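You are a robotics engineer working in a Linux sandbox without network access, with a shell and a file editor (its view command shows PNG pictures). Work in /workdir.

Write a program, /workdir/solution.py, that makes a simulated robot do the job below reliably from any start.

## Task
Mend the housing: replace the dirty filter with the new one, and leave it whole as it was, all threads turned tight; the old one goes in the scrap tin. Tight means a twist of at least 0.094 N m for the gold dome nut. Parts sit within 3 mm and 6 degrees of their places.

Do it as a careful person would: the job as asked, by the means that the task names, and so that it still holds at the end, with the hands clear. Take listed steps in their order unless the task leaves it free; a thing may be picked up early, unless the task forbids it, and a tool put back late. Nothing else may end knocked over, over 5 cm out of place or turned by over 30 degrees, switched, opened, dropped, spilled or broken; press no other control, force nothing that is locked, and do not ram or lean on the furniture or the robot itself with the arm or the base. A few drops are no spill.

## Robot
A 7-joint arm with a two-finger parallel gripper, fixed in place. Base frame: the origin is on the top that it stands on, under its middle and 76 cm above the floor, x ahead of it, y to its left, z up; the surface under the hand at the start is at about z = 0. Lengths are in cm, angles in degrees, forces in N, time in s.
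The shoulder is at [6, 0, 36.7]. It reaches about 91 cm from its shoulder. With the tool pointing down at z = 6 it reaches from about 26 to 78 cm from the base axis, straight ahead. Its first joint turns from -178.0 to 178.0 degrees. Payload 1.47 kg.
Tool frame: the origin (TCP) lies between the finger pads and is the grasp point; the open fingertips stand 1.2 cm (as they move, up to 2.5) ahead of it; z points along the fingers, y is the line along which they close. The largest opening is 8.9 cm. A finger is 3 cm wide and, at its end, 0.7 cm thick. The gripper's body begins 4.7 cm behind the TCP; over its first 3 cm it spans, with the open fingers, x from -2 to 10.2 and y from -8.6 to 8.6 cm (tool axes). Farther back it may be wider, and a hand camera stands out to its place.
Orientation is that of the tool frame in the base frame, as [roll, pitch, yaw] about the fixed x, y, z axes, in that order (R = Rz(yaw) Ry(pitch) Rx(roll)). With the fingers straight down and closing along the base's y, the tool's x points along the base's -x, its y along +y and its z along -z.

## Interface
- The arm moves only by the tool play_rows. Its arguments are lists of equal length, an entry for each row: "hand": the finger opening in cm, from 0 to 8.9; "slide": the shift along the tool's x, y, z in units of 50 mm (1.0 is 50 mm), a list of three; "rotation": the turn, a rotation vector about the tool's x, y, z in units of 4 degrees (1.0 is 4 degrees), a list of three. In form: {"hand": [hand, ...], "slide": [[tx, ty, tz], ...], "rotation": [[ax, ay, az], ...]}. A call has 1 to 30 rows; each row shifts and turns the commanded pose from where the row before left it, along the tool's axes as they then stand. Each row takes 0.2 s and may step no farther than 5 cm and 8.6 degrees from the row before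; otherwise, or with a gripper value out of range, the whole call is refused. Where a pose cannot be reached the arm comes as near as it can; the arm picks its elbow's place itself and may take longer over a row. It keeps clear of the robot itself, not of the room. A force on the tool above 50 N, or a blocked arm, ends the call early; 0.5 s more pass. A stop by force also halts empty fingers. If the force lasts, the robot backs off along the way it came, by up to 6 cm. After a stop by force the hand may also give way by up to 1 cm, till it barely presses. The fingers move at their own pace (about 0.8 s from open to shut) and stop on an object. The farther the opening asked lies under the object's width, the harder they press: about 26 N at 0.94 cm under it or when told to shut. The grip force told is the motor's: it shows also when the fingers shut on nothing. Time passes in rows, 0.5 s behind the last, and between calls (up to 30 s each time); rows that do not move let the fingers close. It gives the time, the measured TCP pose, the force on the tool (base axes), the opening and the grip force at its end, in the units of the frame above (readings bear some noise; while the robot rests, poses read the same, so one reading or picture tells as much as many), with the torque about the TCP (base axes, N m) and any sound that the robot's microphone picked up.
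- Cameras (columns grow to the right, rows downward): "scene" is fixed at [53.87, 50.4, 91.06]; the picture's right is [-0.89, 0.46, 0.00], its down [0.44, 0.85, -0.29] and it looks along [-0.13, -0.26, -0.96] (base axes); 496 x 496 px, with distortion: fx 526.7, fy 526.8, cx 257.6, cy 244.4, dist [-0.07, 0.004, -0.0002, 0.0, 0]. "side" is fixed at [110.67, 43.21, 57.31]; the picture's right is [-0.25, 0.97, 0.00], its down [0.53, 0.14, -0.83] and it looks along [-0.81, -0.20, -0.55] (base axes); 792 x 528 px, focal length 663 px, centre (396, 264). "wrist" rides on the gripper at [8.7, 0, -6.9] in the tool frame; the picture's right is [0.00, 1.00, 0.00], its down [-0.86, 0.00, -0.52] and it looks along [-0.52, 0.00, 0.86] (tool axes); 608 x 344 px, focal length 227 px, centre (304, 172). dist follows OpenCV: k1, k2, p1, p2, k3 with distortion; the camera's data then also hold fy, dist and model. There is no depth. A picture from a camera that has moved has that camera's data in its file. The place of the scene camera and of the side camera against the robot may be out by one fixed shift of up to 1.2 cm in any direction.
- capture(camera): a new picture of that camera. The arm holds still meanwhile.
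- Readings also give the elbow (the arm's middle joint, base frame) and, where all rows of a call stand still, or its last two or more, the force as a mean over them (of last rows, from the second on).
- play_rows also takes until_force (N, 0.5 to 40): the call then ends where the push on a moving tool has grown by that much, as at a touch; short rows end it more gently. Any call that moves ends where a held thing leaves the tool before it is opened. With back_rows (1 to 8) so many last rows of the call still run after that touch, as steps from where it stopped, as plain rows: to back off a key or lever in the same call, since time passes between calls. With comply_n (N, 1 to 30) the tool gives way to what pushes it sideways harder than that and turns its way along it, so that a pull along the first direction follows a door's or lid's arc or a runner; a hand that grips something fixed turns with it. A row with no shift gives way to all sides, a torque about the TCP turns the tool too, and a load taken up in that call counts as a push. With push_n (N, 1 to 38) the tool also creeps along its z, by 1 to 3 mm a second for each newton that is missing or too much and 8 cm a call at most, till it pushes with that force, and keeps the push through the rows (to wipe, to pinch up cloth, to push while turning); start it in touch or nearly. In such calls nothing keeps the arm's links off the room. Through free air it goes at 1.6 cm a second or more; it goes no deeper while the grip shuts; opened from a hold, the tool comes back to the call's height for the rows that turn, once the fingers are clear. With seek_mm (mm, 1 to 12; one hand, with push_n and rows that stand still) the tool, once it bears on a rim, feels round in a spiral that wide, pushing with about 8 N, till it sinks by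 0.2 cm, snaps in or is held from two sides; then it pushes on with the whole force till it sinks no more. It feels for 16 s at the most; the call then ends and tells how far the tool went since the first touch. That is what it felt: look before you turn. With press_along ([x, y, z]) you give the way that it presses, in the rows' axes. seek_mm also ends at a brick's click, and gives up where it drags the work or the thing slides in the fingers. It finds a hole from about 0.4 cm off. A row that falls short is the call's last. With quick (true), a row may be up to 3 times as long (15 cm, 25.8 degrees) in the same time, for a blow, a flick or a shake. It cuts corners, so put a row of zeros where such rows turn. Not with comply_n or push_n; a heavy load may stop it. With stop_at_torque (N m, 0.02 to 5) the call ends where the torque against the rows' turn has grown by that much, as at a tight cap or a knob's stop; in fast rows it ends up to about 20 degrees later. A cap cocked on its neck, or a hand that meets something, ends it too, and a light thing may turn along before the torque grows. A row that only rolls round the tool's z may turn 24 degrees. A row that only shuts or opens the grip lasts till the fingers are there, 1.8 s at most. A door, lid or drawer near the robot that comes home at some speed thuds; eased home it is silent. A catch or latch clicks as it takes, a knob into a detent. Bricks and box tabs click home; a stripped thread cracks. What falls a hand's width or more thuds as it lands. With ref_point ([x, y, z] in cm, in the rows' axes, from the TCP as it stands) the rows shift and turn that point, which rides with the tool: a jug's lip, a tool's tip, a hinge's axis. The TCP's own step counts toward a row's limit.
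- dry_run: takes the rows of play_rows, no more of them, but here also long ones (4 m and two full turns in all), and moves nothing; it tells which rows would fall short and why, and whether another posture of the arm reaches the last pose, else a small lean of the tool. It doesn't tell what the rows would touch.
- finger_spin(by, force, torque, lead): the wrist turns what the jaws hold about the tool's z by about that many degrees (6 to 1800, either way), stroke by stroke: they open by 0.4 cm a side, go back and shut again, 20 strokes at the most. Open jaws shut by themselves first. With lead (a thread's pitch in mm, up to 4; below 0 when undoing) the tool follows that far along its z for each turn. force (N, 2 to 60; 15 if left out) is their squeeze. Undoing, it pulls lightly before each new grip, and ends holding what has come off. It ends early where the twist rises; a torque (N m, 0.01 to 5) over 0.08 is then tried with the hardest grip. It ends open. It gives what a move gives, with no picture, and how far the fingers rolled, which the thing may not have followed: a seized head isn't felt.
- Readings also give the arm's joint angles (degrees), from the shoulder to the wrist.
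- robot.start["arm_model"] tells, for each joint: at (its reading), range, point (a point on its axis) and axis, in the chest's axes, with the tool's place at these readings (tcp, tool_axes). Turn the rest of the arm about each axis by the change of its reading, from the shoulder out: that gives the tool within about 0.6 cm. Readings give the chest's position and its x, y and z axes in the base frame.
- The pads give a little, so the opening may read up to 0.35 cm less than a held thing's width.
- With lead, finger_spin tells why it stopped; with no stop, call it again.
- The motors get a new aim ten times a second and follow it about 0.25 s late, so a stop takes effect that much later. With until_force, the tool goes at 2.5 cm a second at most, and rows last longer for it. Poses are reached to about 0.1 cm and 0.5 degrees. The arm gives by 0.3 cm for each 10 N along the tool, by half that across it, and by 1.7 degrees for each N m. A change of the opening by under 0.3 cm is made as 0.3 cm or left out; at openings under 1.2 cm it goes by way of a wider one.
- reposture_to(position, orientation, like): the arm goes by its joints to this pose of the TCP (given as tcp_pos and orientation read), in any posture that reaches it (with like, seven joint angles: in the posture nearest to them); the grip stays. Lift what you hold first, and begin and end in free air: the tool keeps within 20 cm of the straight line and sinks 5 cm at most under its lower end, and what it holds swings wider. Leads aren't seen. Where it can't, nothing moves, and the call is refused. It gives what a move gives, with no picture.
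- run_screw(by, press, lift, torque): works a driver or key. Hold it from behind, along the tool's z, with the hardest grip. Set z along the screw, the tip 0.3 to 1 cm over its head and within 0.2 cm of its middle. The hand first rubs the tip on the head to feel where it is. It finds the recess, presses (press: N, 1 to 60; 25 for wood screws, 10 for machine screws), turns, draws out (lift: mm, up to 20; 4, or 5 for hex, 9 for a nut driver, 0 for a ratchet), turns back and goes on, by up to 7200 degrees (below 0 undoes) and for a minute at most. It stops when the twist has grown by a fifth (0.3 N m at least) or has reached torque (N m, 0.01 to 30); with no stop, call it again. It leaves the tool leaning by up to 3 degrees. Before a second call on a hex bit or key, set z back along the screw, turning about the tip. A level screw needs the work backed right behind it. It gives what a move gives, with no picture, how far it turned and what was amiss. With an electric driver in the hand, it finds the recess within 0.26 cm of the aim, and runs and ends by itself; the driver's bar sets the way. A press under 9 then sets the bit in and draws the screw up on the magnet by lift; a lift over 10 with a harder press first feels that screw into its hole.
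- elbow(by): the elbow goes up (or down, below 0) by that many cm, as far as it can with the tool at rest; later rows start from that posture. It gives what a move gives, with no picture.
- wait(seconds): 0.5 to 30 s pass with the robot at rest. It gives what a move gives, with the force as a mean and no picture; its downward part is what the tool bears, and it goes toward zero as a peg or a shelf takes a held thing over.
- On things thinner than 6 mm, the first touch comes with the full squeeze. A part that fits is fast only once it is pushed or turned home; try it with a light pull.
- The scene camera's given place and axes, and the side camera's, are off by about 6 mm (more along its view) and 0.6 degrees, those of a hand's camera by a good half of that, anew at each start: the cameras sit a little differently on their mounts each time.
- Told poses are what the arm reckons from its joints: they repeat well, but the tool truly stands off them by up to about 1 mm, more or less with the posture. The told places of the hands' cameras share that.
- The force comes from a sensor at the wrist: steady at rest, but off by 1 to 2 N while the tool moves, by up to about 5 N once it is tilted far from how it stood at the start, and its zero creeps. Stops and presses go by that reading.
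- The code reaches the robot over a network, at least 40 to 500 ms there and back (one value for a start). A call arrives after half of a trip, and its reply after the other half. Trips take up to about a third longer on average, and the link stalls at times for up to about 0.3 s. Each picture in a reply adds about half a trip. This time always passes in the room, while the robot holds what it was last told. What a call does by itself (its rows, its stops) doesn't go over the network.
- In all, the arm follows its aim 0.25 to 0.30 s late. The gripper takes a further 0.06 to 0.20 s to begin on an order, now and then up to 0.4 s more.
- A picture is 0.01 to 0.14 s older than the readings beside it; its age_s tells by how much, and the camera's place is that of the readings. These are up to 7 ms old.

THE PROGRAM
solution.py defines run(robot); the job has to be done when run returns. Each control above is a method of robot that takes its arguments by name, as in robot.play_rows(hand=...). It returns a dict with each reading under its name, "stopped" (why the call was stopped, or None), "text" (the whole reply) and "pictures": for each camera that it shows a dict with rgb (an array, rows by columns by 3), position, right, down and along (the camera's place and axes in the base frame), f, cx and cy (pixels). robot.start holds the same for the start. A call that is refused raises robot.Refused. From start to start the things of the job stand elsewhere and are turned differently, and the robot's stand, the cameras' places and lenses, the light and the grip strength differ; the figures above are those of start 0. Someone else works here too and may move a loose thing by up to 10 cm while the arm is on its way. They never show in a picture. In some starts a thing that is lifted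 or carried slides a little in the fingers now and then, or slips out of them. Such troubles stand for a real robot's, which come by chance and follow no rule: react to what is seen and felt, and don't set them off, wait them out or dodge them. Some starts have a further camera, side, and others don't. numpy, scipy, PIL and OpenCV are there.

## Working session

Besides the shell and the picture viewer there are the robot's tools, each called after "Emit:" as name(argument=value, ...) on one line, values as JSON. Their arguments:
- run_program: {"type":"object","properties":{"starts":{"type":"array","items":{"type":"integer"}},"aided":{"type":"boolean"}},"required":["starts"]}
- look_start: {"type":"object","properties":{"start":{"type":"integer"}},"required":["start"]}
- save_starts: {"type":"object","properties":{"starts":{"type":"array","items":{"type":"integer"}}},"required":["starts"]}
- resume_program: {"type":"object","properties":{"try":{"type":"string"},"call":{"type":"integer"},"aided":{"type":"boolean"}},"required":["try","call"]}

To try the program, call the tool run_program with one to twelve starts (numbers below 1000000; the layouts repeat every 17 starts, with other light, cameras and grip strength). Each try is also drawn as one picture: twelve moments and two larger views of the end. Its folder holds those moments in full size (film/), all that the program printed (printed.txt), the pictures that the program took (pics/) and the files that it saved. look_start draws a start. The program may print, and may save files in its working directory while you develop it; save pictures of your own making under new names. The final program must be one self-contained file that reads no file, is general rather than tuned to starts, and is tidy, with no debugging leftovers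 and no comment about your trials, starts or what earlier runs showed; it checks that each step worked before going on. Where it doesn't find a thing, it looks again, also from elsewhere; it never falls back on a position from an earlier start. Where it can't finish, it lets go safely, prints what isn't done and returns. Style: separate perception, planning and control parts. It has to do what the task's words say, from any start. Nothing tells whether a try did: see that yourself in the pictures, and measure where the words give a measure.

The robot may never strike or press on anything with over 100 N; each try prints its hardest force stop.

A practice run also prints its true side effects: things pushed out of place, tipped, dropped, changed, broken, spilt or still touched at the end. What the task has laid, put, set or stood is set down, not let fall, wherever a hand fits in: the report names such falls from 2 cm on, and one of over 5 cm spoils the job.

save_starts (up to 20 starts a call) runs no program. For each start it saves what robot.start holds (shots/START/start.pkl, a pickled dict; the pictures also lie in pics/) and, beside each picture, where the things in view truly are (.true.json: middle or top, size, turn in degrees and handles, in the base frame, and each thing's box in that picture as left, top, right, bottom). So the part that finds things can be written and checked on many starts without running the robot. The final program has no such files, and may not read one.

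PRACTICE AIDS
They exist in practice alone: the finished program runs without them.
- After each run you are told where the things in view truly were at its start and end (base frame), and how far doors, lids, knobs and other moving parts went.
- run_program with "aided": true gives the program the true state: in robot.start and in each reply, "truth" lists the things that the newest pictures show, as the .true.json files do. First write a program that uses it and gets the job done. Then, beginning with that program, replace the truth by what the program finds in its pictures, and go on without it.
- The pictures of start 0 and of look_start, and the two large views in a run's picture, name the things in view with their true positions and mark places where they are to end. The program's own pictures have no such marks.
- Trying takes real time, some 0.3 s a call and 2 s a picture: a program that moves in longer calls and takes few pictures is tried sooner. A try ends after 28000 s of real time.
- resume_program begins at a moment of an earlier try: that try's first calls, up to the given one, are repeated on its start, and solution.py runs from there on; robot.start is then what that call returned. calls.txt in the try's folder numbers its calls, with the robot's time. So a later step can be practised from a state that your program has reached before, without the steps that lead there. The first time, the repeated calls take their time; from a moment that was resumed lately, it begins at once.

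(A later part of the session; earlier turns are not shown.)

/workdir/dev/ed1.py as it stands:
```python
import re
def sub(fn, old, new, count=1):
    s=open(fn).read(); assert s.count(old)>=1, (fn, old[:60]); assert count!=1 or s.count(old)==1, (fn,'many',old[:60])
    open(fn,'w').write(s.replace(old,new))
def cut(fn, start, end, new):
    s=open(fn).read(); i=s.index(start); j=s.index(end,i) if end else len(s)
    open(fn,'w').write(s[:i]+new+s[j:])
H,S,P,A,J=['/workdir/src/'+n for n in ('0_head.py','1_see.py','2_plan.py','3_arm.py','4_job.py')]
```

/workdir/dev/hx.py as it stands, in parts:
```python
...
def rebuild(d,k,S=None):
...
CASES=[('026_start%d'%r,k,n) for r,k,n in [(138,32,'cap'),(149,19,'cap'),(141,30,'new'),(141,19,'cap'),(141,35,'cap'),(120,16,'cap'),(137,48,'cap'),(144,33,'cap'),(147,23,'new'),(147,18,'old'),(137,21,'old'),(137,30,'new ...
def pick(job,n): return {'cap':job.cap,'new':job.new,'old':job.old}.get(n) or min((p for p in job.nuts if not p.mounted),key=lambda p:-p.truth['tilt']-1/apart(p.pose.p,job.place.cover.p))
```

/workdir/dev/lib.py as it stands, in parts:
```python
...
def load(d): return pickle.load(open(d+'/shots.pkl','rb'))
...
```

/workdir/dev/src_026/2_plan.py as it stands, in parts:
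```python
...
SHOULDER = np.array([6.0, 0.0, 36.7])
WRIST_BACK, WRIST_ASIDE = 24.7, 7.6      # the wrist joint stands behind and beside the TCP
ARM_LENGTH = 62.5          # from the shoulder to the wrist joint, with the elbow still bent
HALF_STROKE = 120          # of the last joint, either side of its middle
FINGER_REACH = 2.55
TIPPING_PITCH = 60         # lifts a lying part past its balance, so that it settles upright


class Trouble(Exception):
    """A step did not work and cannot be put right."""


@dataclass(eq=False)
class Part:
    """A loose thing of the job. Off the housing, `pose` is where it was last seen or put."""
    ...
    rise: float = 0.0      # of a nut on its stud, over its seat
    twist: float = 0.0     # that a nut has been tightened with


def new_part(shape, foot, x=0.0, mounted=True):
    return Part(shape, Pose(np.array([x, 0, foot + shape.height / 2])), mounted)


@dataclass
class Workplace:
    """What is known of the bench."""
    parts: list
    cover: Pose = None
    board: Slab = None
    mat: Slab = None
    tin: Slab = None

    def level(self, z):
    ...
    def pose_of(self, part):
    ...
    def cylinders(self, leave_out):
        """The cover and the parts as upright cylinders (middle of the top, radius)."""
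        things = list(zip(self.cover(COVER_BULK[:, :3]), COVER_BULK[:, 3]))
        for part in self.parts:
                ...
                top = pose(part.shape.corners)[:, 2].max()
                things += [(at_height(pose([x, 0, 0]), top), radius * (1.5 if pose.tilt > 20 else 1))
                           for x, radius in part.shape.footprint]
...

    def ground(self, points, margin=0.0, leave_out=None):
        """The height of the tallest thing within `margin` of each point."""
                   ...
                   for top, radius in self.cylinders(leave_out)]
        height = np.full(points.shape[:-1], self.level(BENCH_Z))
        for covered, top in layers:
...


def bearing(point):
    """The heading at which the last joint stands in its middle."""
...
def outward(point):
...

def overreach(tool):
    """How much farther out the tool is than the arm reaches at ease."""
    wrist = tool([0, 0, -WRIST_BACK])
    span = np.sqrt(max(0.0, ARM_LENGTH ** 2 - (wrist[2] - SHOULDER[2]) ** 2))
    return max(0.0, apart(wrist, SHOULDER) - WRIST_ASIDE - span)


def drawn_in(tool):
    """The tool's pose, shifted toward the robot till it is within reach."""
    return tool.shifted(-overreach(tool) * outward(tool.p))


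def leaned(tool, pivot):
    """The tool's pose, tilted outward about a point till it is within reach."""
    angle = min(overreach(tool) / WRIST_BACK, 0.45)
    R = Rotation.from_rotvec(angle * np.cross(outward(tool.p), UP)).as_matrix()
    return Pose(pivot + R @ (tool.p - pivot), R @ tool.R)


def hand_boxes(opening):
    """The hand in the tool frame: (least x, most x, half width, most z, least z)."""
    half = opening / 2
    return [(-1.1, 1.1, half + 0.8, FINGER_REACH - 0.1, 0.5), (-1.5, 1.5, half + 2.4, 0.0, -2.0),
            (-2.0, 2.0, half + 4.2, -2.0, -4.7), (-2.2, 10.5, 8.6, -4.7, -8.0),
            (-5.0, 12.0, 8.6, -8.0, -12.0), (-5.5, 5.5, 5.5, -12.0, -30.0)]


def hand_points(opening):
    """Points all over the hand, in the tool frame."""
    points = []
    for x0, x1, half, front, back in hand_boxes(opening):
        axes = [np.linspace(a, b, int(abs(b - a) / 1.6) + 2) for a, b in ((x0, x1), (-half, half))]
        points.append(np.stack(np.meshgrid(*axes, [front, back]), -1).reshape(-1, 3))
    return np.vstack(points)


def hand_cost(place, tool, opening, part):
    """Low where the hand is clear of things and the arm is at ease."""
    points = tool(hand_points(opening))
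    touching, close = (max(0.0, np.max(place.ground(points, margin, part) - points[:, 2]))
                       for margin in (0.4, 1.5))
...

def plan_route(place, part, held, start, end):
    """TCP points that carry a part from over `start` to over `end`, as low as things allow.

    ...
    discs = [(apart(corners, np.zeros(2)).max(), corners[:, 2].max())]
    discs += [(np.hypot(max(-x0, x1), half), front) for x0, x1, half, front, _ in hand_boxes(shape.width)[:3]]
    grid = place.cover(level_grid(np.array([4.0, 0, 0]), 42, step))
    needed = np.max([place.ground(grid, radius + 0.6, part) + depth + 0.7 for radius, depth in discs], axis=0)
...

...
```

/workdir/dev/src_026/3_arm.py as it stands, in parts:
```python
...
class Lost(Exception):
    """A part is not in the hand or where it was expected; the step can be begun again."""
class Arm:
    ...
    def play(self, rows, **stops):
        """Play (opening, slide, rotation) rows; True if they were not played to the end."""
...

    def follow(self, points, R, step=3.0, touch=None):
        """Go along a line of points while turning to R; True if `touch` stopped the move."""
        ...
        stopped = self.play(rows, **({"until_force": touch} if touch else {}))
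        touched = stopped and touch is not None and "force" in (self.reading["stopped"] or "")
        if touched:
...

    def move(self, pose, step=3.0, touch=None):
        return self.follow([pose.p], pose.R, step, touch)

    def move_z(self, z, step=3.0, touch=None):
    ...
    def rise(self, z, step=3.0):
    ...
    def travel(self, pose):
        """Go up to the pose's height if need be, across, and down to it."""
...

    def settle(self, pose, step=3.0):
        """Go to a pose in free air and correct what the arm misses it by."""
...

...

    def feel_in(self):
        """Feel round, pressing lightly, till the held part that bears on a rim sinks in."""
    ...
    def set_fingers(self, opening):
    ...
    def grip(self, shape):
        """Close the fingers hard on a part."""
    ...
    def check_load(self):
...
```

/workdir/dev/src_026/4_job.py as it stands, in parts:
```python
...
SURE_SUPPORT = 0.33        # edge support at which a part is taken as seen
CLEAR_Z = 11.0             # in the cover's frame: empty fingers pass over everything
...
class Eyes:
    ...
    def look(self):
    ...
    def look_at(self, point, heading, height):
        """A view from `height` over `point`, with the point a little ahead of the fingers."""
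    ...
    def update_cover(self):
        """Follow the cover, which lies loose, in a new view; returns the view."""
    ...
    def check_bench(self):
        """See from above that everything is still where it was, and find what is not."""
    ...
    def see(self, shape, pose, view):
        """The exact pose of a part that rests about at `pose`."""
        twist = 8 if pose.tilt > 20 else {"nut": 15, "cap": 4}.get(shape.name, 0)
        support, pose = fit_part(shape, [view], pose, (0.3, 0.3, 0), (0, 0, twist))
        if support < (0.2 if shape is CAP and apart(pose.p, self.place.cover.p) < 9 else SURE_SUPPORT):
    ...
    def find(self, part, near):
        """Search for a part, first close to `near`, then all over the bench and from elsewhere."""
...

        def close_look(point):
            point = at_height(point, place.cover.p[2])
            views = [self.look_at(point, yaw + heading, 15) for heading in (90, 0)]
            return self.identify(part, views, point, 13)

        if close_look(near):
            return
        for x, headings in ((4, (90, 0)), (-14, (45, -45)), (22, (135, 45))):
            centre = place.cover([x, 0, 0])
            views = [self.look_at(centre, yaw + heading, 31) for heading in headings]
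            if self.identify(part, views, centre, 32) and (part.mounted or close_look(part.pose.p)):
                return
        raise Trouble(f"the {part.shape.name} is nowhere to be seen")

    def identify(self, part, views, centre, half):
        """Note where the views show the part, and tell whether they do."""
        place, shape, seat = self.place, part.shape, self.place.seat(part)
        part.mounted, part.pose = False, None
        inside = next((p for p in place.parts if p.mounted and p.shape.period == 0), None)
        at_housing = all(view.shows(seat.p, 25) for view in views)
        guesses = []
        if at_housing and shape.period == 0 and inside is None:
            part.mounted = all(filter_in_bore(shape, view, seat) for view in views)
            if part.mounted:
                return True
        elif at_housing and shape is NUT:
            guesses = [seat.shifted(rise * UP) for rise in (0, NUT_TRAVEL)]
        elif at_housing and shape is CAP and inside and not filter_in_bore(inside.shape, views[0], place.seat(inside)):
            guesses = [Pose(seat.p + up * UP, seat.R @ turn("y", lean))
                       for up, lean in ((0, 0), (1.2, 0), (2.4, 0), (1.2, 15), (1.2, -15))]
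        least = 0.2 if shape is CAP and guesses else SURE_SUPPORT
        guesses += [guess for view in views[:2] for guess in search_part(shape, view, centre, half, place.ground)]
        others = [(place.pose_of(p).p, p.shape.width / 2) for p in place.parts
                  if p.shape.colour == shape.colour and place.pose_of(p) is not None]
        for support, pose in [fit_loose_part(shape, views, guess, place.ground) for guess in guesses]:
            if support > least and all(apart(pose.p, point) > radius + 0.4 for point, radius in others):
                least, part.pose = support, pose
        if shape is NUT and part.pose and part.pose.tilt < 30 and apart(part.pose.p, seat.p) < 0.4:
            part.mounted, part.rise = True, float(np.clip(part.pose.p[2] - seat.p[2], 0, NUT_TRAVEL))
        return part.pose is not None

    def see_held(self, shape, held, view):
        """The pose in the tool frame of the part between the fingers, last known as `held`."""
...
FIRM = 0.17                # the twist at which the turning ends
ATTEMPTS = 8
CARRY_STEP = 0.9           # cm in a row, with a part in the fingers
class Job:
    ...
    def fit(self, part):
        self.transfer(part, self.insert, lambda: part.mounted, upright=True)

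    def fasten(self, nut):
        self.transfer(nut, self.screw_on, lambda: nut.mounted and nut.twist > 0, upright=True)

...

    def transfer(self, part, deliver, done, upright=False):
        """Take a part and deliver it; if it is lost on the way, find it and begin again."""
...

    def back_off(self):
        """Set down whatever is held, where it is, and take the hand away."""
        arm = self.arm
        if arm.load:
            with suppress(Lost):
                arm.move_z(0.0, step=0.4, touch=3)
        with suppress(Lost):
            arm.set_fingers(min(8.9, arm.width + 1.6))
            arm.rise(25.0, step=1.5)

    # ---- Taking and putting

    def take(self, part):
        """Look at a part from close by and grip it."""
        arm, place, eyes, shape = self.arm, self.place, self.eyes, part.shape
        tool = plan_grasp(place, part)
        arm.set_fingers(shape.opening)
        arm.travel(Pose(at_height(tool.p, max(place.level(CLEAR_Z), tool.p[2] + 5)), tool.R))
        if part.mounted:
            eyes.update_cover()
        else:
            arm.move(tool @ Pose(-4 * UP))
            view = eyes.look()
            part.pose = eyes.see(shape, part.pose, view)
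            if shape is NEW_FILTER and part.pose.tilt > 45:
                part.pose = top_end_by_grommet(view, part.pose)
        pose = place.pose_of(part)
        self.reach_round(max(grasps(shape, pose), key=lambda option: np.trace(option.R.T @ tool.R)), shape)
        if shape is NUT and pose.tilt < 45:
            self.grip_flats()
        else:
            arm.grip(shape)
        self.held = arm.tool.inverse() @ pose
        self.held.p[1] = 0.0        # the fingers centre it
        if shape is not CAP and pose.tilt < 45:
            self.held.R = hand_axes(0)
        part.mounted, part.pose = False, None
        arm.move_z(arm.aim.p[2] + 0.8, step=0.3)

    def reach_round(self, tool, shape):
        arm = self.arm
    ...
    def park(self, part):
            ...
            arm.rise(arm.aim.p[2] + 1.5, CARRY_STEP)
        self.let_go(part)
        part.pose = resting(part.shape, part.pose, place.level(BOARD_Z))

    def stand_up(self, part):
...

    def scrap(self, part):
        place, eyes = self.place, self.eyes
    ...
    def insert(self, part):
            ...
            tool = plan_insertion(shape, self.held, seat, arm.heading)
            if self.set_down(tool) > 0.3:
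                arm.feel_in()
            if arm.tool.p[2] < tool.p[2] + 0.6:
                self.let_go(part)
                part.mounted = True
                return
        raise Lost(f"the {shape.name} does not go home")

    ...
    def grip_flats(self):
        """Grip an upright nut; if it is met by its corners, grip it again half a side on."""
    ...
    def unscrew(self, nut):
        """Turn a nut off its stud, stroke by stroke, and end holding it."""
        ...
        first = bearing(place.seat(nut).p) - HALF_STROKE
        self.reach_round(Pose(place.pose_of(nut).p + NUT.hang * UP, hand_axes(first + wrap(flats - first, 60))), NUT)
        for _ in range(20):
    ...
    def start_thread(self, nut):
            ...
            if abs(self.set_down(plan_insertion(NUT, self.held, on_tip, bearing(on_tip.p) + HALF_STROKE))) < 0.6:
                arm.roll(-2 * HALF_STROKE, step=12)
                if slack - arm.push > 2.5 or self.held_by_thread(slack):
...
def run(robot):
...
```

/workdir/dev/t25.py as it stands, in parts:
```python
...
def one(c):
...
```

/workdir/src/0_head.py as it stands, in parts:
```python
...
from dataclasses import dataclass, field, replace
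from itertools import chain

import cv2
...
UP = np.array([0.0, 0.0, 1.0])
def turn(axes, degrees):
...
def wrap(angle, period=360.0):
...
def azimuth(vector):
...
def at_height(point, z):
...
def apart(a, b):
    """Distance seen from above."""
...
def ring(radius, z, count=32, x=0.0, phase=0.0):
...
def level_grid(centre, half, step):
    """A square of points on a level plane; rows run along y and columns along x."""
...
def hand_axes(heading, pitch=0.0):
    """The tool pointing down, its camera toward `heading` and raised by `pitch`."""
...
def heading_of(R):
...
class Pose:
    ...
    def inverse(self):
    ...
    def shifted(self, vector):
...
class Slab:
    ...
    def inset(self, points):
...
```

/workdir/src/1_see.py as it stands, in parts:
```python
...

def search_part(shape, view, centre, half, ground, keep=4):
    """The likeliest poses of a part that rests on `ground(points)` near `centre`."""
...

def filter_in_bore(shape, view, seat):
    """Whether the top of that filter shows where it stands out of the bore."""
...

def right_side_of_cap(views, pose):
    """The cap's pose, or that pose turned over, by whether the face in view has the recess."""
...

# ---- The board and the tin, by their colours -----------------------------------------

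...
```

```bash
cd /workdir && cat > dev/e.py <<'E'
exec(open('/workdir/dev/ed1.py').read())
# ---------------- see
sub(S,'''def search_part(shape, view, centre, half, ground, keep=4):''','''def other_ways(shape, pose, floor):
    """Poses in which a part at about this place might have been mistaken for this one."""
    if shape is NUT:
        return [resting(shape, Pose(pose.p, R), floor) for R in [np.eye(3), *map(lying, range(0, 360, 40))]]
    return [Pose(pose.p + 0.5 * UP, turn("zyz", [-heading, 30, heading]) @ pose.R) for heading in range(0, 360, 60)]


def search_part(shape, view, centre, half, ground, keep=4):''')
sub(S,'''def filter_in_bore(''','''def locate_part(shape, views, guesses, ground, is_free):
    """(support, pose) of the best fit from any of the guesses to a place that `is_free`."""
    def best_fit(guesses):
        fits = [fit_loose_part(shape, views, guess, ground) for guess in guesses]
        return max((fit for fit in fits if is_free(fit[1].p)), key=lambda fit: fit[0], default=(0.0, None))

    support, pose = best_fit(guesses)
    if pose and support < 0.55:
        rival = best_fit(other_ways(shape, pose, ground(pose.p)))
        if rival[0] > support + 0.03:
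            support, pose = rival
    return support, right_side_of_cap(views, pose) if pose and shape is CAP else pose


def filter_in_bore(''')
s=open(S).read()
i=s.index('def right_side_of_cap'); j=s.index('# ---- The board and the tin'); blk=s[i:j]; s=s[:i]+s[j:]
s=s.replace('def locate_part(',blk+'def locate_part('); open(S,'w').write(s)

# ---------------- plan
cut(P,"ARM_LENGTH =","class Trouble",'''ARM_LENGTH = 62.5          # from the shoulder to the wrist joint, with the elbow still bent
ARM_FOLDED = 23.0          # the least distance between the two, seen from above
HALF_STROKE = 120          # of the last joint, either side of its middle
STEEPEST, LOWEST = 65, -18     # pitches at which the hand clears a level top
CAP_LOWEST = -48           # the same while it holds the cap on end

# The hand behind the fingers as boxes in the tool frame: (least x, most x, half width, most z, least z).
HAND_BOXES = [(-2.2, 10.5, 8.6, -4.7, -8.0), (-5.0, 12.0, 8.6, -8.0, -12.0), (-5.5, 5.5, 5.5, -12.0, -30.0)]
HAND_CAMERA = np.array([8.7, 0.0, -6.9])


''')
sub(P,'''    twist: float = 0.0     # that a nut has been tightened with
''','''    twist: float = 0.0     # that a nut has been tightened with
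    tried: list = field(default_factory=list)      # the tool's poses in holds that have failed


@dataclass
class Hold:
    """A way to take a part; only the usual one is exact enough for fitting it."""
    tool: Pose
    shape: Shape           # with the width and opening of this hold
    awkwardness: float = 0.0

    @property
    def usual(self):
        return self.awkwardness == 0
''')
sub(P,"height = np.full(points.shape[:-1], self.level(BENCH_Z))","height = self.level(BENCH_Z)")
sub(P,'''        things = list(zip(''','''        things = list(zip(''')
sub(P,"radius * (1.5 if pose.tilt > 20 else 1))","radius * (1.5 if 20 < pose.tilt < 160 else 1))")
cut(P,"def overreach(","def plan_route(",'''def overreach(tool):
    """How much farther out the tool is than the arm reaches at ease; below 0 if it is too near."""
    wrist = tool([0, 0, -WRIST_BACK])
    span = np.sqrt(max(0.0, ARM_LENGTH ** 2 - (wrist[2] - SHOULDER[2]) ** 2))
    distance = apart(wrist, SHOULDER)
    return distance - np.clip(distance, ARM_FOLDED, max(ARM_FOLDED, span + WRIST_ASIDE))


def within_reach(tool):
    """The tool's pose, shifted toward the robot or away from it till it is within reach."""
    return tool.shifted(-overreach(tool) * outward(tool.p))


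def leaned(tool, pivot):
    """The tool's pose, tilted about a point till it is within reach."""
    angle = np.clip(overreach(tool) / WRIST_BACK, -0.45, 0.45)
    R = Rotation.from_rotvec(angle * np.cross(outward(tool.p), UP)).as_matrix()
    return Pose(pivot + R @ (tool.p - pivot), R @ tool.R)


# ---- The hand among the things

def finger_tip(opening):
    """How far the fingertips stand ahead of the TCP; they swing forward as they close."""
    return np.sqrt(5.5 ** 2 - (opening / 2 - 0.9) ** 2) - 3


def finger_points(opening):
    """Points on the tips and backs of the wedge-shaped fingers, in the tool frame."""
    section = [(0, 0)] + [(0.7 + 0.41 * back, back) for back in (0, 1, 2, 3.5, 5, 6.5)]
    return np.array([(x, side * (opening / 2 + thickness), finger_tip(opening) - back)
                     for x in np.linspace(-1.5, 1.5, 5) for side in (-1, 1) for thickness, back in section])


@cache
def hand_points(*openings):
    """Points all over the hand, with the fingers at each of the openings."""
    points = [finger_points(opening) for opening in openings]
    for x0, x1, half, front, back in HAND_BOXES:
        axes = [np.linspace(a, b, int(abs(b - a) / step) + 2)
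                for a, b, step in ((x0, x1, 1.4), (-half, half, 1.4), (front, back, 6))]
        points.append(np.stack(np.meshgrid(*axes), -1).reshape(-1, 3))
    return np.vstack(points)


def hand_cost(place, tool, shape, part):
    """Low where the hand, open or shut on `shape`, is clear of other things and the arm is at ease."""
    points = tool(hand_points(shape.opening, shape.width))
    heights = place.ground(points, np.array([[0.2], [0.5], [1.5]]), part)
    overlaps = np.maximum(np.max(heights - points[:, 2], axis=1) + 0.1, 0)
    twisted = abs(wrap(heading_of(tool.R) - bearing(tool.p)))
    cramped = max(0.0, ARM_FOLDED + 5 - apart(tool([0, 0, -WRIST_BACK]), SHOULDER))
    return (overlaps @ [60, 15, 4] + 0.02 * twisted + 0.6 * max(0.0, twisted - HALF_STROKE)
            + 1.5 * cramped + 8 * abs(overreach(tool)))


def turning_height(place, part, held, tool):
    """How high the TCP has to be for the hand to turn, with the part, between this pose and level."""
    points = np.vstack([hand_points(part.shape.width), held(part.shape.corners)])
    lean = Rotation.from_matrix(tool.R.T @ hand_axes(heading_of(tool.R))).as_rotvec()
    if np.linalg.norm(lean) < 0.1:
        return tool.p[2]
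    offsets = np.vstack([points @ (tool.R @ Rotation.from_rotvec(share * lean).as_matrix()).T
                         for share in np.linspace(0, 1, 5)])
    return np.max(place.ground(tool.p + offsets, 0.6, part) - offsets[:, 2]) + 0.5


# ---- Taking and putting down

def usual_holds(shape, pose):
    """From above, for an upright part; the first has the camera toward the part's x."""
    spins = np.arange(0, 360, shape.period or 15) if pose.tilt < 10 else []
    return [Hold(Pose(pose([0, 0, shape.hang]), pose.R @ hand_axes(spin)), shape) for spin in spins]


def makeshift_holds(shape, pose):
    """Any way to pinch a part that has fallen over, leans on something or stands in a corner."""
    holds, corners = [], pose(shape.corners)
    for (point, direction, width), side in product(shape.pinches, (1, -1)):
        closing = side * pose.R @ direction
        roll = np.degrees(np.arcsin(np.clip(closing[2], -1, 1)))
        if abs(roll) > 48:
            continue
        gripped = replace(shape, width=width, opening=width + 1.3)
        upright = hand_axes(azimuth(closing) + 90) @ turn("x", -roll)
        for pitch, aside, depth in product((0, 15, LOWEST, 30, 45, STEEPEST), (0, 0.9, -0.9), (0.7, 0.25)):
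            R = upright @ turn("y", pitch)
            tool = Pose(pose(point) + R @ [aside, 0, depth - finger_tip(width)], R)
            x, y, z = tool.inverse()(corners).T
            if np.any((np.abs(x) < 1.6) & (z < finger_tip(width)) & (np.abs(y) > width / 2 + 0.2)):
                continue        # a finger would meet another piece of the part
            righted = plan_release(shape, tool.inverse() @ pose)[1] or shape.colour == "dark"
            holds.append(Hold(tool, gripped, 25 + 0.1 * abs(pitch) + 0.2 * abs(roll) + 3 * abs(aside)
                              + 5 * (0.7 - depth) + (0 if righted else 20)))
    return holds


def plan_hold(place, part):
    """The least awkward hold that keeps the hand clear of things and has not failed before."""
    pose = place.pose_of(part)
    usual = usual_holds(part.shape, pose)
    if part.mounted:
        return usual[0]

    def cost(hold):
        tool = hold.tool
        failed = sum(np.linalg.norm(tool.p - other.p) < 1.5 and np.trace(tool.R.T @ other.R) > 2.8
                     for other in part.tried)
        total = hold.awkwardness + 40 * failed + hand_cost(place, tool, hold.shape, part)
        if hold.usual:      # it begins with a close look
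            sight = np.linspace(pose.p, tool(HAND_CAMERA - 4 * UP), 30)
            total += 20 * np.any(place.ground(sight, 0.3, part) > sight[:, 2])
        return total

    best_cost, best = min(((cost(hold), hold) for hold in usual), key=itemgetter(0), default=(np.inf, None))
    if best_cost > 25:
        for hold in sorted(makeshift_holds(part.shape, pose), key=lambda hold: hold.awkwardness):
            if hold.awkwardness > best_cost:
                break
            best_cost, best = min((best_cost, best), (cost(hold), hold), key=itemgetter(0))
    return best


def plan_release(shape, held):
    """The hand's pitch for letting a held part go, and whether it then settles upright.

    Where the hand cannot stand it up straight, it is enough to bring it past its balance.
    """
    x, y, z = held.R[:, 2]
    if abs(y) > 0.75:       # it is held by its ends
        return 0.0, False
    upright = np.degrees(np.arctan2(x, -z))
    if shape.period == 0:   # a filter's ends are alike
        upright = wrap(upright - 25, 180) + 25
    balance = 68 if shape is CAP else 33
    lowest = np.clip(upright + balance, CAP_LOWEST, LOWEST) if shape is CAP else LOWEST
    pitch = np.clip(upright, lowest, STEEPEST)
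    if abs(upright - pitch) < balance + 1:
        return pitch, True
    return np.clip(wrap(upright, 180 if shape is CAP else 90), LOWEST, STEEPEST), False


def righting_tools(shape, pose):
    """About where the tool has to be to take a lying or overturned part and stand it up."""
    if shape is CAP:
        return [Pose(pose.p + 2 * UP, hand_axes(pose.yaw + flip, STEEPEST)) for flip in (0, 180)]
    flips = (0,) if shape is NUT else (0, 180)
    return [Pose(pose.p + 2.1 * UP, hand_axes(azimuth(pose.R[:, 2]) + flip)) for flip in flips]


def plan_parking(place, part, gripped, held, source, reserved=()):
    """The tool's pose for setting a held part down on the bare board, near `source`."""
    shape, board = part.shape, place.board
    pitch, righted = plan_release(shape, held)
    things = place.cylinders(part) + list(reserved)
    spots = board.pose(level_grid(np.zeros(3), 26, 1.3).reshape(-1, 3))
    lowest = np.min(np.vstack([held(shape.corners), finger_points(gripped.width)]) @ hand_axes(0, pitch)[2])
    best_cost, best = np.inf, None
    for spot in sorted(spots[board.inset(spots) > 3.2], key=lambda s: apart(s, source)):
        if apart(spot, source) > best_cost:
            break
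        for heading in board.pose.yaw + np.arange(0, 360, 30):
            R = hand_axes(heading, pitch)
            tool = Pose(spot - at_height(R @ held.p, lowest), R)
            pose = resting(shape, tool @ held, spot[2])
            if any(min(board.inset(c) - 0.6, -place.mat.inset(c), -place.tin.inset(c) - 1,
                       min(apart(c, top) - radius for top, radius in things) - 1.2) < r + 0.5
                   for c, r in [(pose([x, 0, 0]), r) for x, r in shape.footprint]):
                continue
            cost = apart(spot, source) + hand_cost(place, tool, gripped, part)
            if not righted and cost < best_cost:
                cost += min(hand_cost(place, later, shape, part) for later in righting_tools(shape, pose))
            if cost < best_cost:
                best_cost, best = cost, tool
    if best is None:
        raise Trouble(f"there is no room on the board for the {shape.name}")
    return best


# ---- Carrying

''')
sub(P,'''    discs += [(np.hypot(max(-x0, x1), half), front) for x0, x1, half, front, _ in hand_boxes(shape.width)[:3]]
''','''    discs += [(np.hypot(1.5, shape.width / 2 + thickness), finger_tip(shape.width) - back)
              for thickness, back in ((0.8, 0), (2.2, 2), (3.6, 4))]
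''')
sub(H,"from itertools import chain\n","from functools import cache\nfrom itertools import chain, product\nfrom operator import itemgetter\n")

# ---------------- arm
s=open(A).read().replace('drawn_in','within_reach'); open(A,'w').write(s)
sub(A,"def follow(self, points, R, step=3.0, touch=None):","def follow(self, points, R, step=3.0, touch=None, retries=2):")
cut(A,"        touched = stopped and touch","    def move(self",'''        reason = self.reading["stopped"] or ""
        touched = touch is not None and "force" in reason
        if touched:
            along = (end.p - start.p) / run[-1]
            self.aim = Pose(start.p + along * ((self.tool.p - start.p) @ along), R)
        elif stopped or np.linalg.norm(self.tool.p - end.p) > 1.0:
            self.aim = self.tool
            self.check_load()
            if retries == 0 or (reason and "robot's body" not in reason):
                raise Lost(f"the arm fell short ({reason or 'out of reach'})")
            nearest = np.linalg.norm(line[:-1] - self.aim.p, axis=1).argmin()
            return self.follow(line[nearest + 1:], R, step, touch, retries - 1)
        else:
            self.aim = end
        self.check_load()
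        return touched

''')
cut(A,"    def settle(self","    def feel_in",'''    def approach(self, pose, step=1.0):
        """Go to a pose close to things, ready to stop at a touch."""
        if self.move(pose, step, touch=5) and np.linalg.norm(self.aim.p - pose.p) > 0.4:
            raise Lost("the hand met something")

    def settle(self, pose, step=3.0):
        """Go to a pose in free air and correct what the arm misses it by."""
        self.move(pose, step)
        for _ in range(2):
            miss = self.tool.p - pose.p
            turned = np.degrees(Rotation.from_matrix(pose.R.T @ self.tool.R).magnitude())
            if np.linalg.norm(miss) < 0.11 and turned < 0.8:
                return
            self.aim = Pose(self.aim.p + 0.6 * miss, self.tool.R if turned > 0.8 else pose.R)
            self.follow([pose.p + 0.4 * UP, pose.p], pose.R, 0.4)

    def roll(self, angle, step=24.0, about=np.zeros(3), **stops):
        """Turn anticlockwise, seen from above, about a point of the tool; True if it was stopped."""
        count = int(np.ceil(abs(angle) / step - 1e-6))
        if count == 0:
            return False
        slide = about - turn("z", -angle / count) @ about
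        stopped = self.play([(self.opening, slide, (0, 0, -angle / count))] * count, **stops)
        R = turn("z", -angle)
        self.aim = self.tool if stopped else self.aim @ Pose(about - R @ about, R)
        self.check_load()
        return stopped

''')

# ---------------- job
s=open(J).read().replace('drawn_in','within_reach'); open(J,'w').write(s)
sub(J,'''        twist = 8 if pose.tilt > 20 else {"nut": 15, "cap": 4}.get(shape.name, 0)
''','''        twist = 8 if pose.tilt > 10 else {"nut": 15, "cap": 4}.get(shape.name, 0)
''')
cut(J,"        def close_look(point):","    def see_held",'''        def close_look(point):
            point = at_height(point, place.cover.p[2])
            views = [self.look_at(point, yaw + heading, 15) for heading in (90, 0)]
            if self.identify(part, views, point, 13):
                return True
            third = self.look_at(point, yaw - 90, 15)
            return any(self.identify(part, [view, third], point, 13) for view in views)

        if close_look(near):
            return
        for x, headings in ((4, (90, 0)), (-14, (45, -45)), (22, (135, 45))):
            centre = place.cover([x, 0, 0])
            views = [self.look_at(centre, yaw + heading, 31) for heading in headings]
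            if self.identify(part, views, centre, 32) and (part.mounted or close_look(part.pose.p)):
                return
        raise Trouble(f"the {part.shape.name} is nowhere to be seen")

    def identify(self, part, views, centre, half):
        """Note where the views show the part, and tell whether they do."""
        place, shape, seat = self.place, part.shape, self.place.seat(part)
        part.mounted, part.pose = False, None
        inside = next((p for p in place.parts if p.mounted and p.shape.period == 0), None)
        at_housing = all(view.shows(seat.p, 25) for view in views)
        in_bore = at_housing and shape.period == 0 and inside is None
        guesses = []
        if in_bore:
            guesses = other_ways(shape, seat.shifted(1.5 * UP), 0)
        elif at_housing and shape is NUT:
            guesses = [seat.shifted(rise * UP) for rise in (0, NUT_TRAVEL)]
        elif at_housing and shape is CAP and inside and not filter_in_bore(inside.shape, views[0], place.seat(inside)):
            guesses = [Pose(seat.p + up * UP, seat.R @ turn("y", lean))
                       for up, lean in ((0, 0), (1.2, 0), (2.4, 0), (1.2, 15), (1.2, -15))]
        least = 0.2 if shape is CAP and guesses else SURE_SUPPORT
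        guesses += [guess for view in views for guess in search_part(shape, view, centre, half, place.ground)]
        others = [(place.pose_of(p).p, p.shape.width / 2 + 0.4) for p in place.parts
                  if p.shape.colour == shape.colour and place.pose_of(p) is not None]
        support, pose = locate_part(shape, views, guesses, place.ground,
                                    lambda point: all(apart(point, other) > room for other, room in others))
        seated = pose is not None and abs(pose.R[2, 2]) > 0.95 and apart(pose.p, seat.p) < 0.4
        if in_bore and (support < 0.42 or (seated and pose.p[2] < seat.p[2] + 0.6)):
            part.mounted = all(filter_in_bore(shape, view, seat) for view in views)
        if support > least and not part.mounted:
            part.pose = pose
            if shape is NUT and seated:
                part.mounted, part.rise = True, float(np.clip(pose.p[2] - seat.p[2], 0, NUT_TRAVEL))
        return part.mounted or part.pose is not None

''')
sub(J,"ATTEMPTS = 8","ATTEMPTS = 12")
sub(J,"lambda: part.mounted, upright=True)","lambda: part.mounted)")
sub(J,"nut.twist > 0, upright=True)","nut.twist > 0)")
cut(J,"    def transfer(self","    def back_off",'''    def transfer(self, part, deliver, done):
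        """Take a part and deliver it; if it is lost on the way, find it and begin again."""
        lost = False
        for _ in range(ATTEMPTS):
            try:
                if lost:
                    self.recover(part)
                    lost = False
                if done():
                    return
                self.eyes.check_bench()
                if self.take(part) or part is self.old:
                    deliver(part)
                else:
                    self.rearrange(part)
            except Lost as reason:
                print(f"Beginning again, as {reason}.")
                lost = True
        if lost or not done():
            raise Trouble(f"the {part.shape.name} is not in its place after {ATTEMPTS} attempts")

    def rearrange(self, part):
        """Set the held part down in the open, upright if possible, and see how it comes to rest."""
        self.park(part)
        self.eyes.find(part, part.pose.p)

    def recover(self, part):
        """End with empty fingers, knowing where the part is."""
        arm, place = self.arm, self.place
        if arm.load and not part.mounted:
            with suppress(Lost):
                self.rearrange(part)
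                return
        near = arm.aim.p if place.pose_of(part) is None else place.pose_of(part).p
        part.pose = None
        self.withdraw()
        self.eyes.check_bench()
        if not part.mounted or part.shape is NUT:
            self.eyes.find(part, near)

''')
cut(J,"    def back_off","    def scrap(",'''    def back_off(self):
        """Set down whatever is held, where it is, and take the hand away."""
        arm = self.arm
        if arm.load:
            with suppress(Lost):
                arm.move_z(0.0, step=0.4, touch=3)
        with suppress(Lost):
            arm.set_fingers(min(8.9, arm.width + 1.6))
            arm.rise(25.0, step=1.5)

    # ---- Taking and putting

    def take(self, part):
        """Grip a part and lift it a little; True if it is in the usual hold."""
        arm, place, eyes, shape = self.arm, self.place, self.eyes, part.shape
        if part.mounted and shape is NUT:
            self.unscrew(part)
            return True
        hold = plan_hold(place, part)
        part.tried.append(hold.tool)
        before = hold.tool @ Pose(-4 * UP)
        arm.set_fingers(hold.shape.opening)
        arm.travel(Pose(at_height(before.p, max(place.level(CLEAR_Z + 0.1 * (180 - before.tilt)), before.p[2] + 1)),
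                        before.R))
        if part.mounted:
            eyes.update_cover()
        else:
            arm.approach(before)
            if hold.usual:
                part.pose = eyes.see(shape, part.pose, eyes.look())
        pose = place.pose_of(part)
        if hold.usual:
            hold = max(usual_holds(shape, pose), key=lambda other: np.trace(other.tool.R.T @ before.R))
        self.reach_round(hold.tool)
        if hold.usual and shape is NUT:
            self.grip_flats()
        else:
            arm.grip(hold.shape)
        self.held = arm.tool.inverse() @ pose
        self.held.p[1] = 0.0        # the fingers centre it
        if hold.usual and shape is not CAP:
            self.held.R = hand_axes(0)
        part.mounted, part.pose = False, None
        arm.move_z(arm.aim.p[2] + 0.8, step=0.3)
        part.tried.clear()
        return hold.usual

    def reach_round(self, tool):
        arm = self.arm
        arm.settle(tool @ Pose(-3 * UP))
        arm.approach(tool, step=0.5)

    def carry(self, part, tool):
        """Carry the held part, low and slowly and with the hand level, till it is over the tool's pose."""
        arm, place, held = self.arm, self.place, self.held
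        route = plan_route(place, part, held, arm.aim.p, tool.p)
        arm.rise(max(route[0, 2], turning_height(place, part, held, arm.aim)), CARRY_STEP)
        if arm.aim.tilt < 174:
            arm.move(Pose(arm.aim.p, hand_axes(arm.heading)))
        route[-1, 2] = max(route[-1, 2], turning_height(place, part, held, tool) + 0.5)
        end = Pose(route[-1], hand_axes(heading_of(tool.R)))
        arm.follow(route, leaned(end, end.p).R, CARRY_STEP)

    def set_down(self, tool):
        """Lower the held part till it bears; returns how far over the tool's pose that is."""
        arm = self.arm
        arm.settle(Pose(at_height(tool.p, arm.aim.p[2]), tool.R), CARRY_STEP)
        if not arm.move_z(tool.p[2] - 1.5, step=0.25, touch=3):
            raise Lost(f"the {arm.load.name} found nothing to rest on")
        return arm.tool.p[2] - tool.p[2]

    def withdraw(self):
        """Open the fingers a little and draw them back and up, out of all things."""
        arm = self.arm
        arm.set_fingers(arm.load.opening if arm.load else max(arm.opening, min(8.9, arm.width + 1.3)))
        if arm.aim.p[2] < self.place.level(CLEAR_Z):
            arm.move(arm.aim @ Pose(-3 * UP), step=1.0)
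        arm.rise(self.place.level(CLEAR_Z))

    def let_go(self, part):
        part.pose = self.arm.tool @ self.held
        self.withdraw()

    def park(self, part):
        """Set the held part down on the board, leaving room for the cap."""
        place, arm, reserved = self.place, self.arm, []
        if self.cap.mounted:
            spot = plan_parking(place, self.cap, CAP, Pose(CAP.hang * UP, hand_axes(0)), place.cover.p)
            reserved = [(spot(point), 1.8) for point in ring(3.0, 0, 8)]
        for _ in range(3):
            tool = plan_parking(place, part, arm.load, self.held, arm.aim.p, reserved)
            self.carry(part, tool)
            if self.set_down(tool) < 1.0:
                break
            reserved.append((tool.p, 4.0))
            arm.rise(arm.aim.p[2] + 1.5, CARRY_STEP)
        self.let_go(part)
        part.pose = resting(part.shape, part.pose, place.level(BOARD_Z))

''')
sub(J,'''            if self.set_down(tool) > 0.3:
                arm.feel_in()
''','''            if self.set_down(tool) > 0.3:       # it may only have brushed a side
                arm.move_z(tool.p[2] - 1.0, step=0.25, touch=7)
            if arm.tool.p[2] > tool.p[2] + 0.5:
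                arm.feel_in()
''')
sub(J,'''                self.let_go(part)
                part.mounted = True
''','''                part.mounted = True
                self.withdraw()
''')
sub(J,"hand_axes(first + wrap(flats - first, 60))), NUT)","hand_axes(first + wrap(flats - first, 60))))")
sub(J,"arm.roll(-2 * HALF_STROKE, step=12)","arm.roll(-2 * HALF_STROKE, step=8, about=at_height(self.held.p, 0))")
E
python3 dev/e.py && python3 -m pyflakes <(cat src/*.py) 2>&1 | head; time python3 dev/t25.py
```

```text
python3.13: No module named pyflakes
138/32 cap true [39.8, 8.5, 2.0] t176 -> err [-0.1 -0.1 -0. ] t178 mounted False s0.50 13s
149/19 cap true [32.9, 14.4, 2.1] t177 -> err [ 0.  -0.1 -0.1] t180 mounted False s0.55 8s
141/30 new true [41.6, 19.2, 7.0] t42 -> err [-0.  -0.  -0.2] t40 mounted False s0.66 4s
141/19 cap true [38.8, 18.1, 7.9] t1 -> err [-0.1 -0.1 -0.2] t0 mounted False s0.43 17s
141/35 cap true [29.0, 14.9, 2.0] t0 -> err [ 0.1 -0.   0. ] t0 mounted False s0.47 14s
120/16 cap true [37.9, 13.7, 3.2] t23 -> err [-0.1 -0.  -0.2] t20 mounted False s0.44 13s
137/48 cap true [40.8, 13.9, 3.7] t38 -> err [-0.1 -0.1 -0.3] t35 mounted False s0.46 12s
144/33 cap true [36.6, 14.5, 3.1] t20 -> err [-0.   0.1 -0.2] t18 mounted False s0.46 12s
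147/23 new true [38.7, 7.9, 3.0] t96 -> err [ 0.2 -0.1 -0.2] t82 mounted False s0.57 4s
147/18 old true [63.3, 21.0, 3.6] t0 -> err [ 0.2 -0.1  0. ] t0 mounted False s0.56 7s
137/21 old true [61.1, 15.2, 3.2] t0 -> err [-0.1 -0.  -0. ] t0 mounted False s0.55 8s
137/30 new true [26.6, 22.3, 3.1] t90 -> err [-0.1 -0.1 -0. ] t90 mounted False s0.59 2s
143/12 nut true [35.3, 17.5, 2.2] t0 -> err [ 0.  -0.2 -0.3] t0 mounted False s0.49 3s
140/12 nut true [38.1, 25.1, 2.2] t0 -> err [-0.1  0.  -0. ] t0 mounted False s0.63 2s
115/14 nut true [44.7, 20.7, 3.7] t90 -> err [ 0.1  0.  -0.2] t90 mounted False s0.58 2s
149/14 nut true [30.5, 17.5, 1.9] t90 -> err [-0.  -0.2  0.1] t0 mounted False s0.39 3s
144/12 nut true [35.3, 21.1, 2.2] t0 -> err [-0.1  0.  -0.3] t0 mounted False s0.54 2s
141/14 nut true [44.2, 28.3, 1.9] t90 -> err [ 0.1 -0.1 -0. ] t90 mounted False s0.42 3s
137/14 nut true [43.0, 28.9, 1.9] t90 -> err [-0.1 -0.1 -0.1] t90 mounted False s0.43 3s
149/37 new true [40.3, 17.6, 5.0] t0 -> NONE 3s
138/27 new true [41.2, 18.9, 5.0] t0 -> err [-0.1  0.  -0. ] t0 mounted True s0.60 4s
real	1m13.576s
user	2m11.777s
sys	0m10.181s
```

View /workdir/v/a.png

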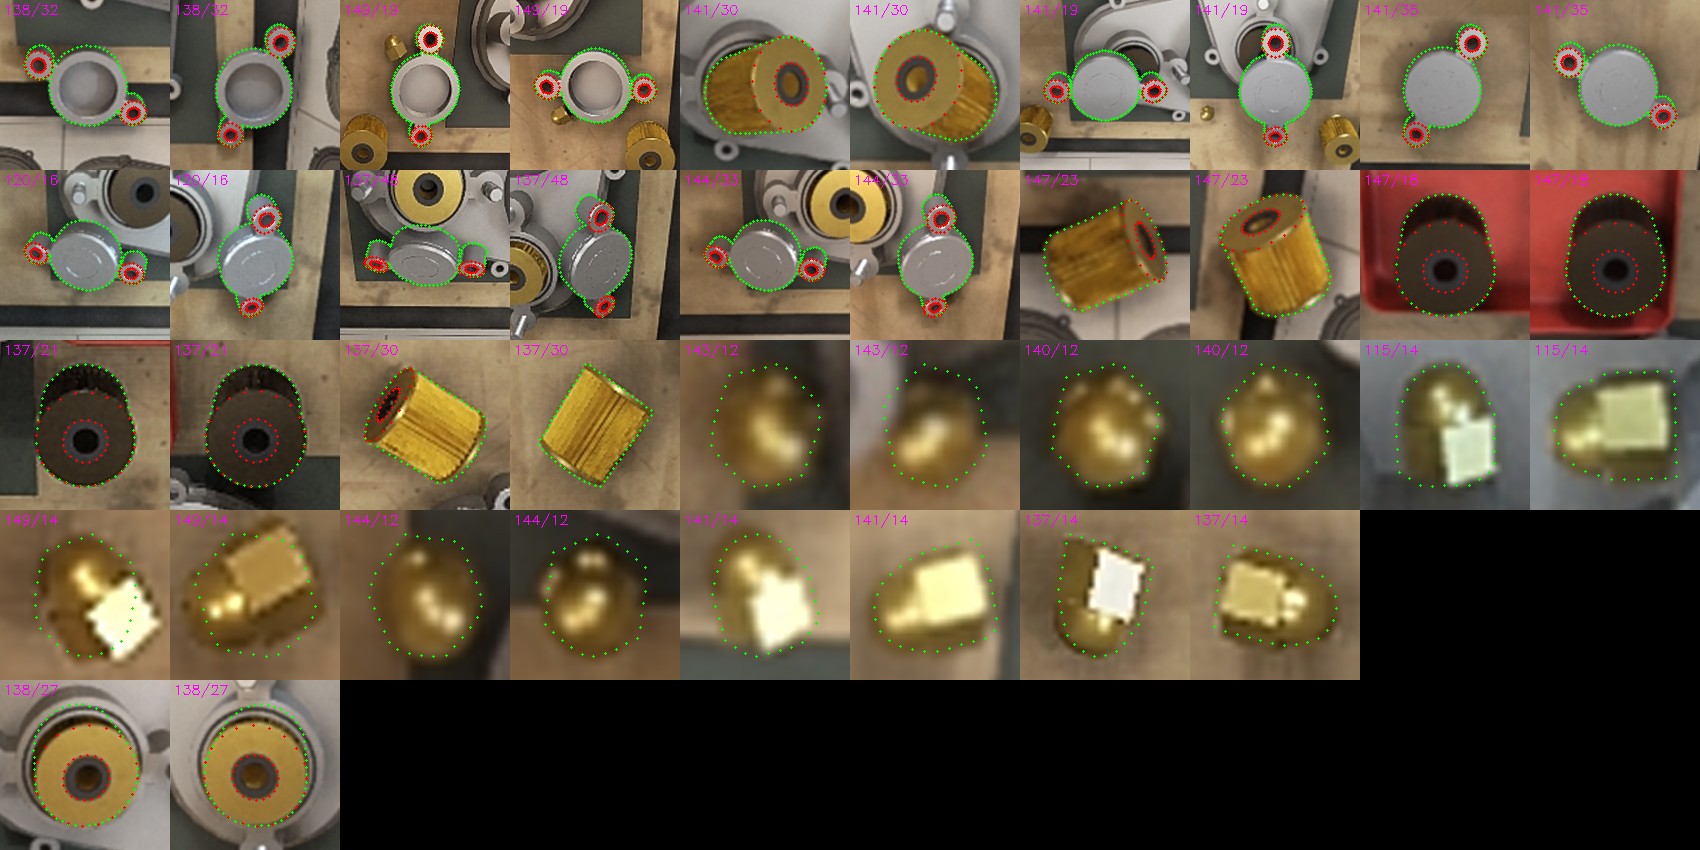

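```bash
cd /workdir && cat > dev/t26.py <<'E'
exec(open('/workdir/dev/hx.py').read())
import time,sys,os
from multiprocessing import Pool
def ang(R):
    h=heading_of(R); e=Rotation.from_matrix(hand_axes(h).T@R).as_euler('XYZ',degrees=True); return f"h{wrap(h):.0f} roll{e[0]:.0f} pitch{e[1]:.0f}"
def one(c):
    d,k,n=c; job,S,V=rebuild('runs/'+d,k); part=pick(job,n); t=part.truth; pl=job.place
    fn=f'/tmp/id_{d}_{k}.pkl'
    if os.path.exists(fn): p,R,part.mounted=pickle.load(open(fn,'rb')); part.pose=p is not None and Pose(p,R) or None
    else:
        near=at_height(np.mean([s['tcp']['tcp_pos'] for s in S[k:k+2]],0),2.7); job.eyes.identify(part,[V(k),V(k+1)],near,13)
        pickle.dump((part.pose and part.pose.p,part.pose and part.pose.R,part.mounted),open(fn,'wb'))
    if part.pose is None: return f'{d[-3:]}/{k} -'
    t0=time.time(); h=plan_hold(pl,part); t1=time.time(); held=h.tool.inverse()@part.pose
    txt=f"{d[-3:]}/{k} {n} {t['centre']} t{t['tilt']}: awk{h.awkwardness:.0f} cost{hand_cost(pl,h.tool,h.shape,part):.0f} w{h.shape.width} {ang(h.tool.R)} held{held.p.round(1)} {t1-t0:.0f}s"
    if not h.usual:
        part.pose=None; rel=plan_release(part.shape,held); tool=plan_parking(pl,part,h.shape,held,h.tool.p)
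        txt+=f" up{turning_height(pl,part,held,h.tool)-h.tool.p[2]:.1f} -> {rel[0]:.0f} {rel[1]} at {tool.p.round(1)} {ang(tool.R)} c{hand_cost(pl,tool,h.shape,part):.0f} {time.time()-t1:.0f}s"
    return txt
for r in Pool(2).map(one,CASES): print(r)
E
time python3 dev/t26.py
```

```text
138/32 cap [39.8, 8.5, 2.0] t176: awk50 cost2 w1.78 h133 roll0 pitch0 held[-4.3  1.2  2.4] 1s up0.0 -> -2 False at [27.7 17.9  4.2] h120 roll-0 pitch-2 c2 1s
149/19 cap [32.9, 14.4, 2.1] t177: awk50 cost15 w5.2 h66 roll-0 pitch0 held[0.9 0.  2. ] 1s up0.0 -> 0 False at [25.8 21.6  4. ] h90 roll-0 pitch0 c1 1s
141/30 new [41.6, 19.2, 7.0] t42: awk29 cost3 w3.8 h14 roll-19 pitch0 held[-0.7  0.   2.7] 1s up2.3 -> 36 True at [31.6 13.   5.8] h-60 roll-0 pitch36 c2 1s
141/19 cap [38.8, 18.1, 7.9] t1: awk0 cost6 w5.2 h0 roll-0 pitch-0 held[ 0.  -0.   1.7] 0s
141/35 cap [29.0, 14.9, 2.0] t0: awk27 cost2 w5.2 h105 roll-0 pitch0 held[0. 0. 2.] 0s up0.0 -> 0 True at [29.5 14.8  4. ] h90 roll-0 pitch0 c1 0s
120/16 cap [37.9, 13.7, 3.2] t23: awk33 cost4 w1.78 h-3 roll14 pitch0 held[4.4 0.  1.4] 1s up1.4 -> -14 True at [26.1 11.5  4.4] h30 roll-0 pitch-14 c0 0s
137/48 cap [40.8, 13.9, 3.7] t38: awk35 cost6 w1.78 h32 roll25 pitch0 held[-4.  -1.2  3.7] 1s up3.3 -> -18 True at [30.9 19.6  4.8] h120 roll0 pitch-18 c2 1s
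144/33 cap [36.6, 14.5, 3.1] t20: awk32 cost1 w1.78 h-1 roll12 pitch0 held[ 4.4 -0.   1.4] 0s up1.3 -> -13 True at [26.4 11.5  4.3] h30 roll0 pitch-13 c0 0s
147/23 new [38.7, 7.9, 3.0] t96: awk31 cost15 w3.8 h31 roll-3 pitch0 held[-2.1 -0.   2.3] 2s up0.0 -> 65 True at [27.6 21.9  6.6] h-30 roll-0 pitch65 c2 1s
147/18 old [63.3, 21.0, 3.6] t0: awk0 cost0 w3.8 h16 roll-0 pitch0 held[0.  0.  3.4] 0s
137/21 old [61.1, 15.2, 3.2] t0: awk0 cost1 w3.8 h9 roll-0 pitch0 held[0.  0.  3.4] 0s
137/30 new [26.6, 22.3, 3.1] t90: awk25 cost2 w3.8 h-32 roll-0 pitch0 held[0.  0.  1.7] 0s up0.0 -> 65 True at [25.7 23.3  4.5] h-30 roll-0 pitch65 c2 0s
143/12 nut [35.3, 17.5, 2.2] t0: awk30 cost61 w1.3 h-166 roll-0 pitch0 held[-0.9  0.   1.9] 2s up0.0 -> 0 True at [31.2 18.1  3.8] h60 roll-0 pitch0 c0 0s
140/12 nut [38.1, 25.1, 2.2] t0: awk36 cost61 w1.3 h-90 roll-0 pitch65 held[-0.6  0.   2.1] 2s up1.6 -> 65 True at [39.1 29.3  3.6] h-60 roll-0 pitch65 c14 3s
115/14 nut [44.7, 20.7, 3.7] t90: awk45 cost322 w1.3 h-89 roll-45 pitch65 held[-1.   0.   1.9] 1s up6.0 -> -18 True at [43.5 29.2  4. ] h60 roll-0 pitch-18 c8 2s
149/14 nut [30.5, 17.5, 1.9] t90: awk0 cost16 w1.3 h52 roll-0 pitch0 held[0. 0. 2.] 0s
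144/12 nut [35.3, 21.1, 2.2] t0: awk30 cost34 w1.3 h157 roll-0 pitch0 held[-0.9  0.   1.9] 2s up0.0 -> 0 True at [32.4 23.5  3.8] h90 roll-0 pitch0 c1 0s
141/14 nut [44.2, 28.3, 1.9] t90: awk30 cost1 w1.3 h106 roll-0 pitch0 held[-0.6 -0.   2.2] 0s up0.0 -> 65 True at [29.3 28.7  3.6] h-30 roll-0 pitch65 c7 3s
137/14 nut [43.0, 28.9, 1.9] t90: awk27 cost16 w1.3 h-104 roll0 pitch0 held[0.4 0.  2.2] 0s up0.0 -> 65 True at [41.6 29.6  3.6] h-60 roll-0 pitch65 c11 0s
149/37 -
138/27 -
real	1m31.073s
user	2m42.974s
sys	0m10.131s
```

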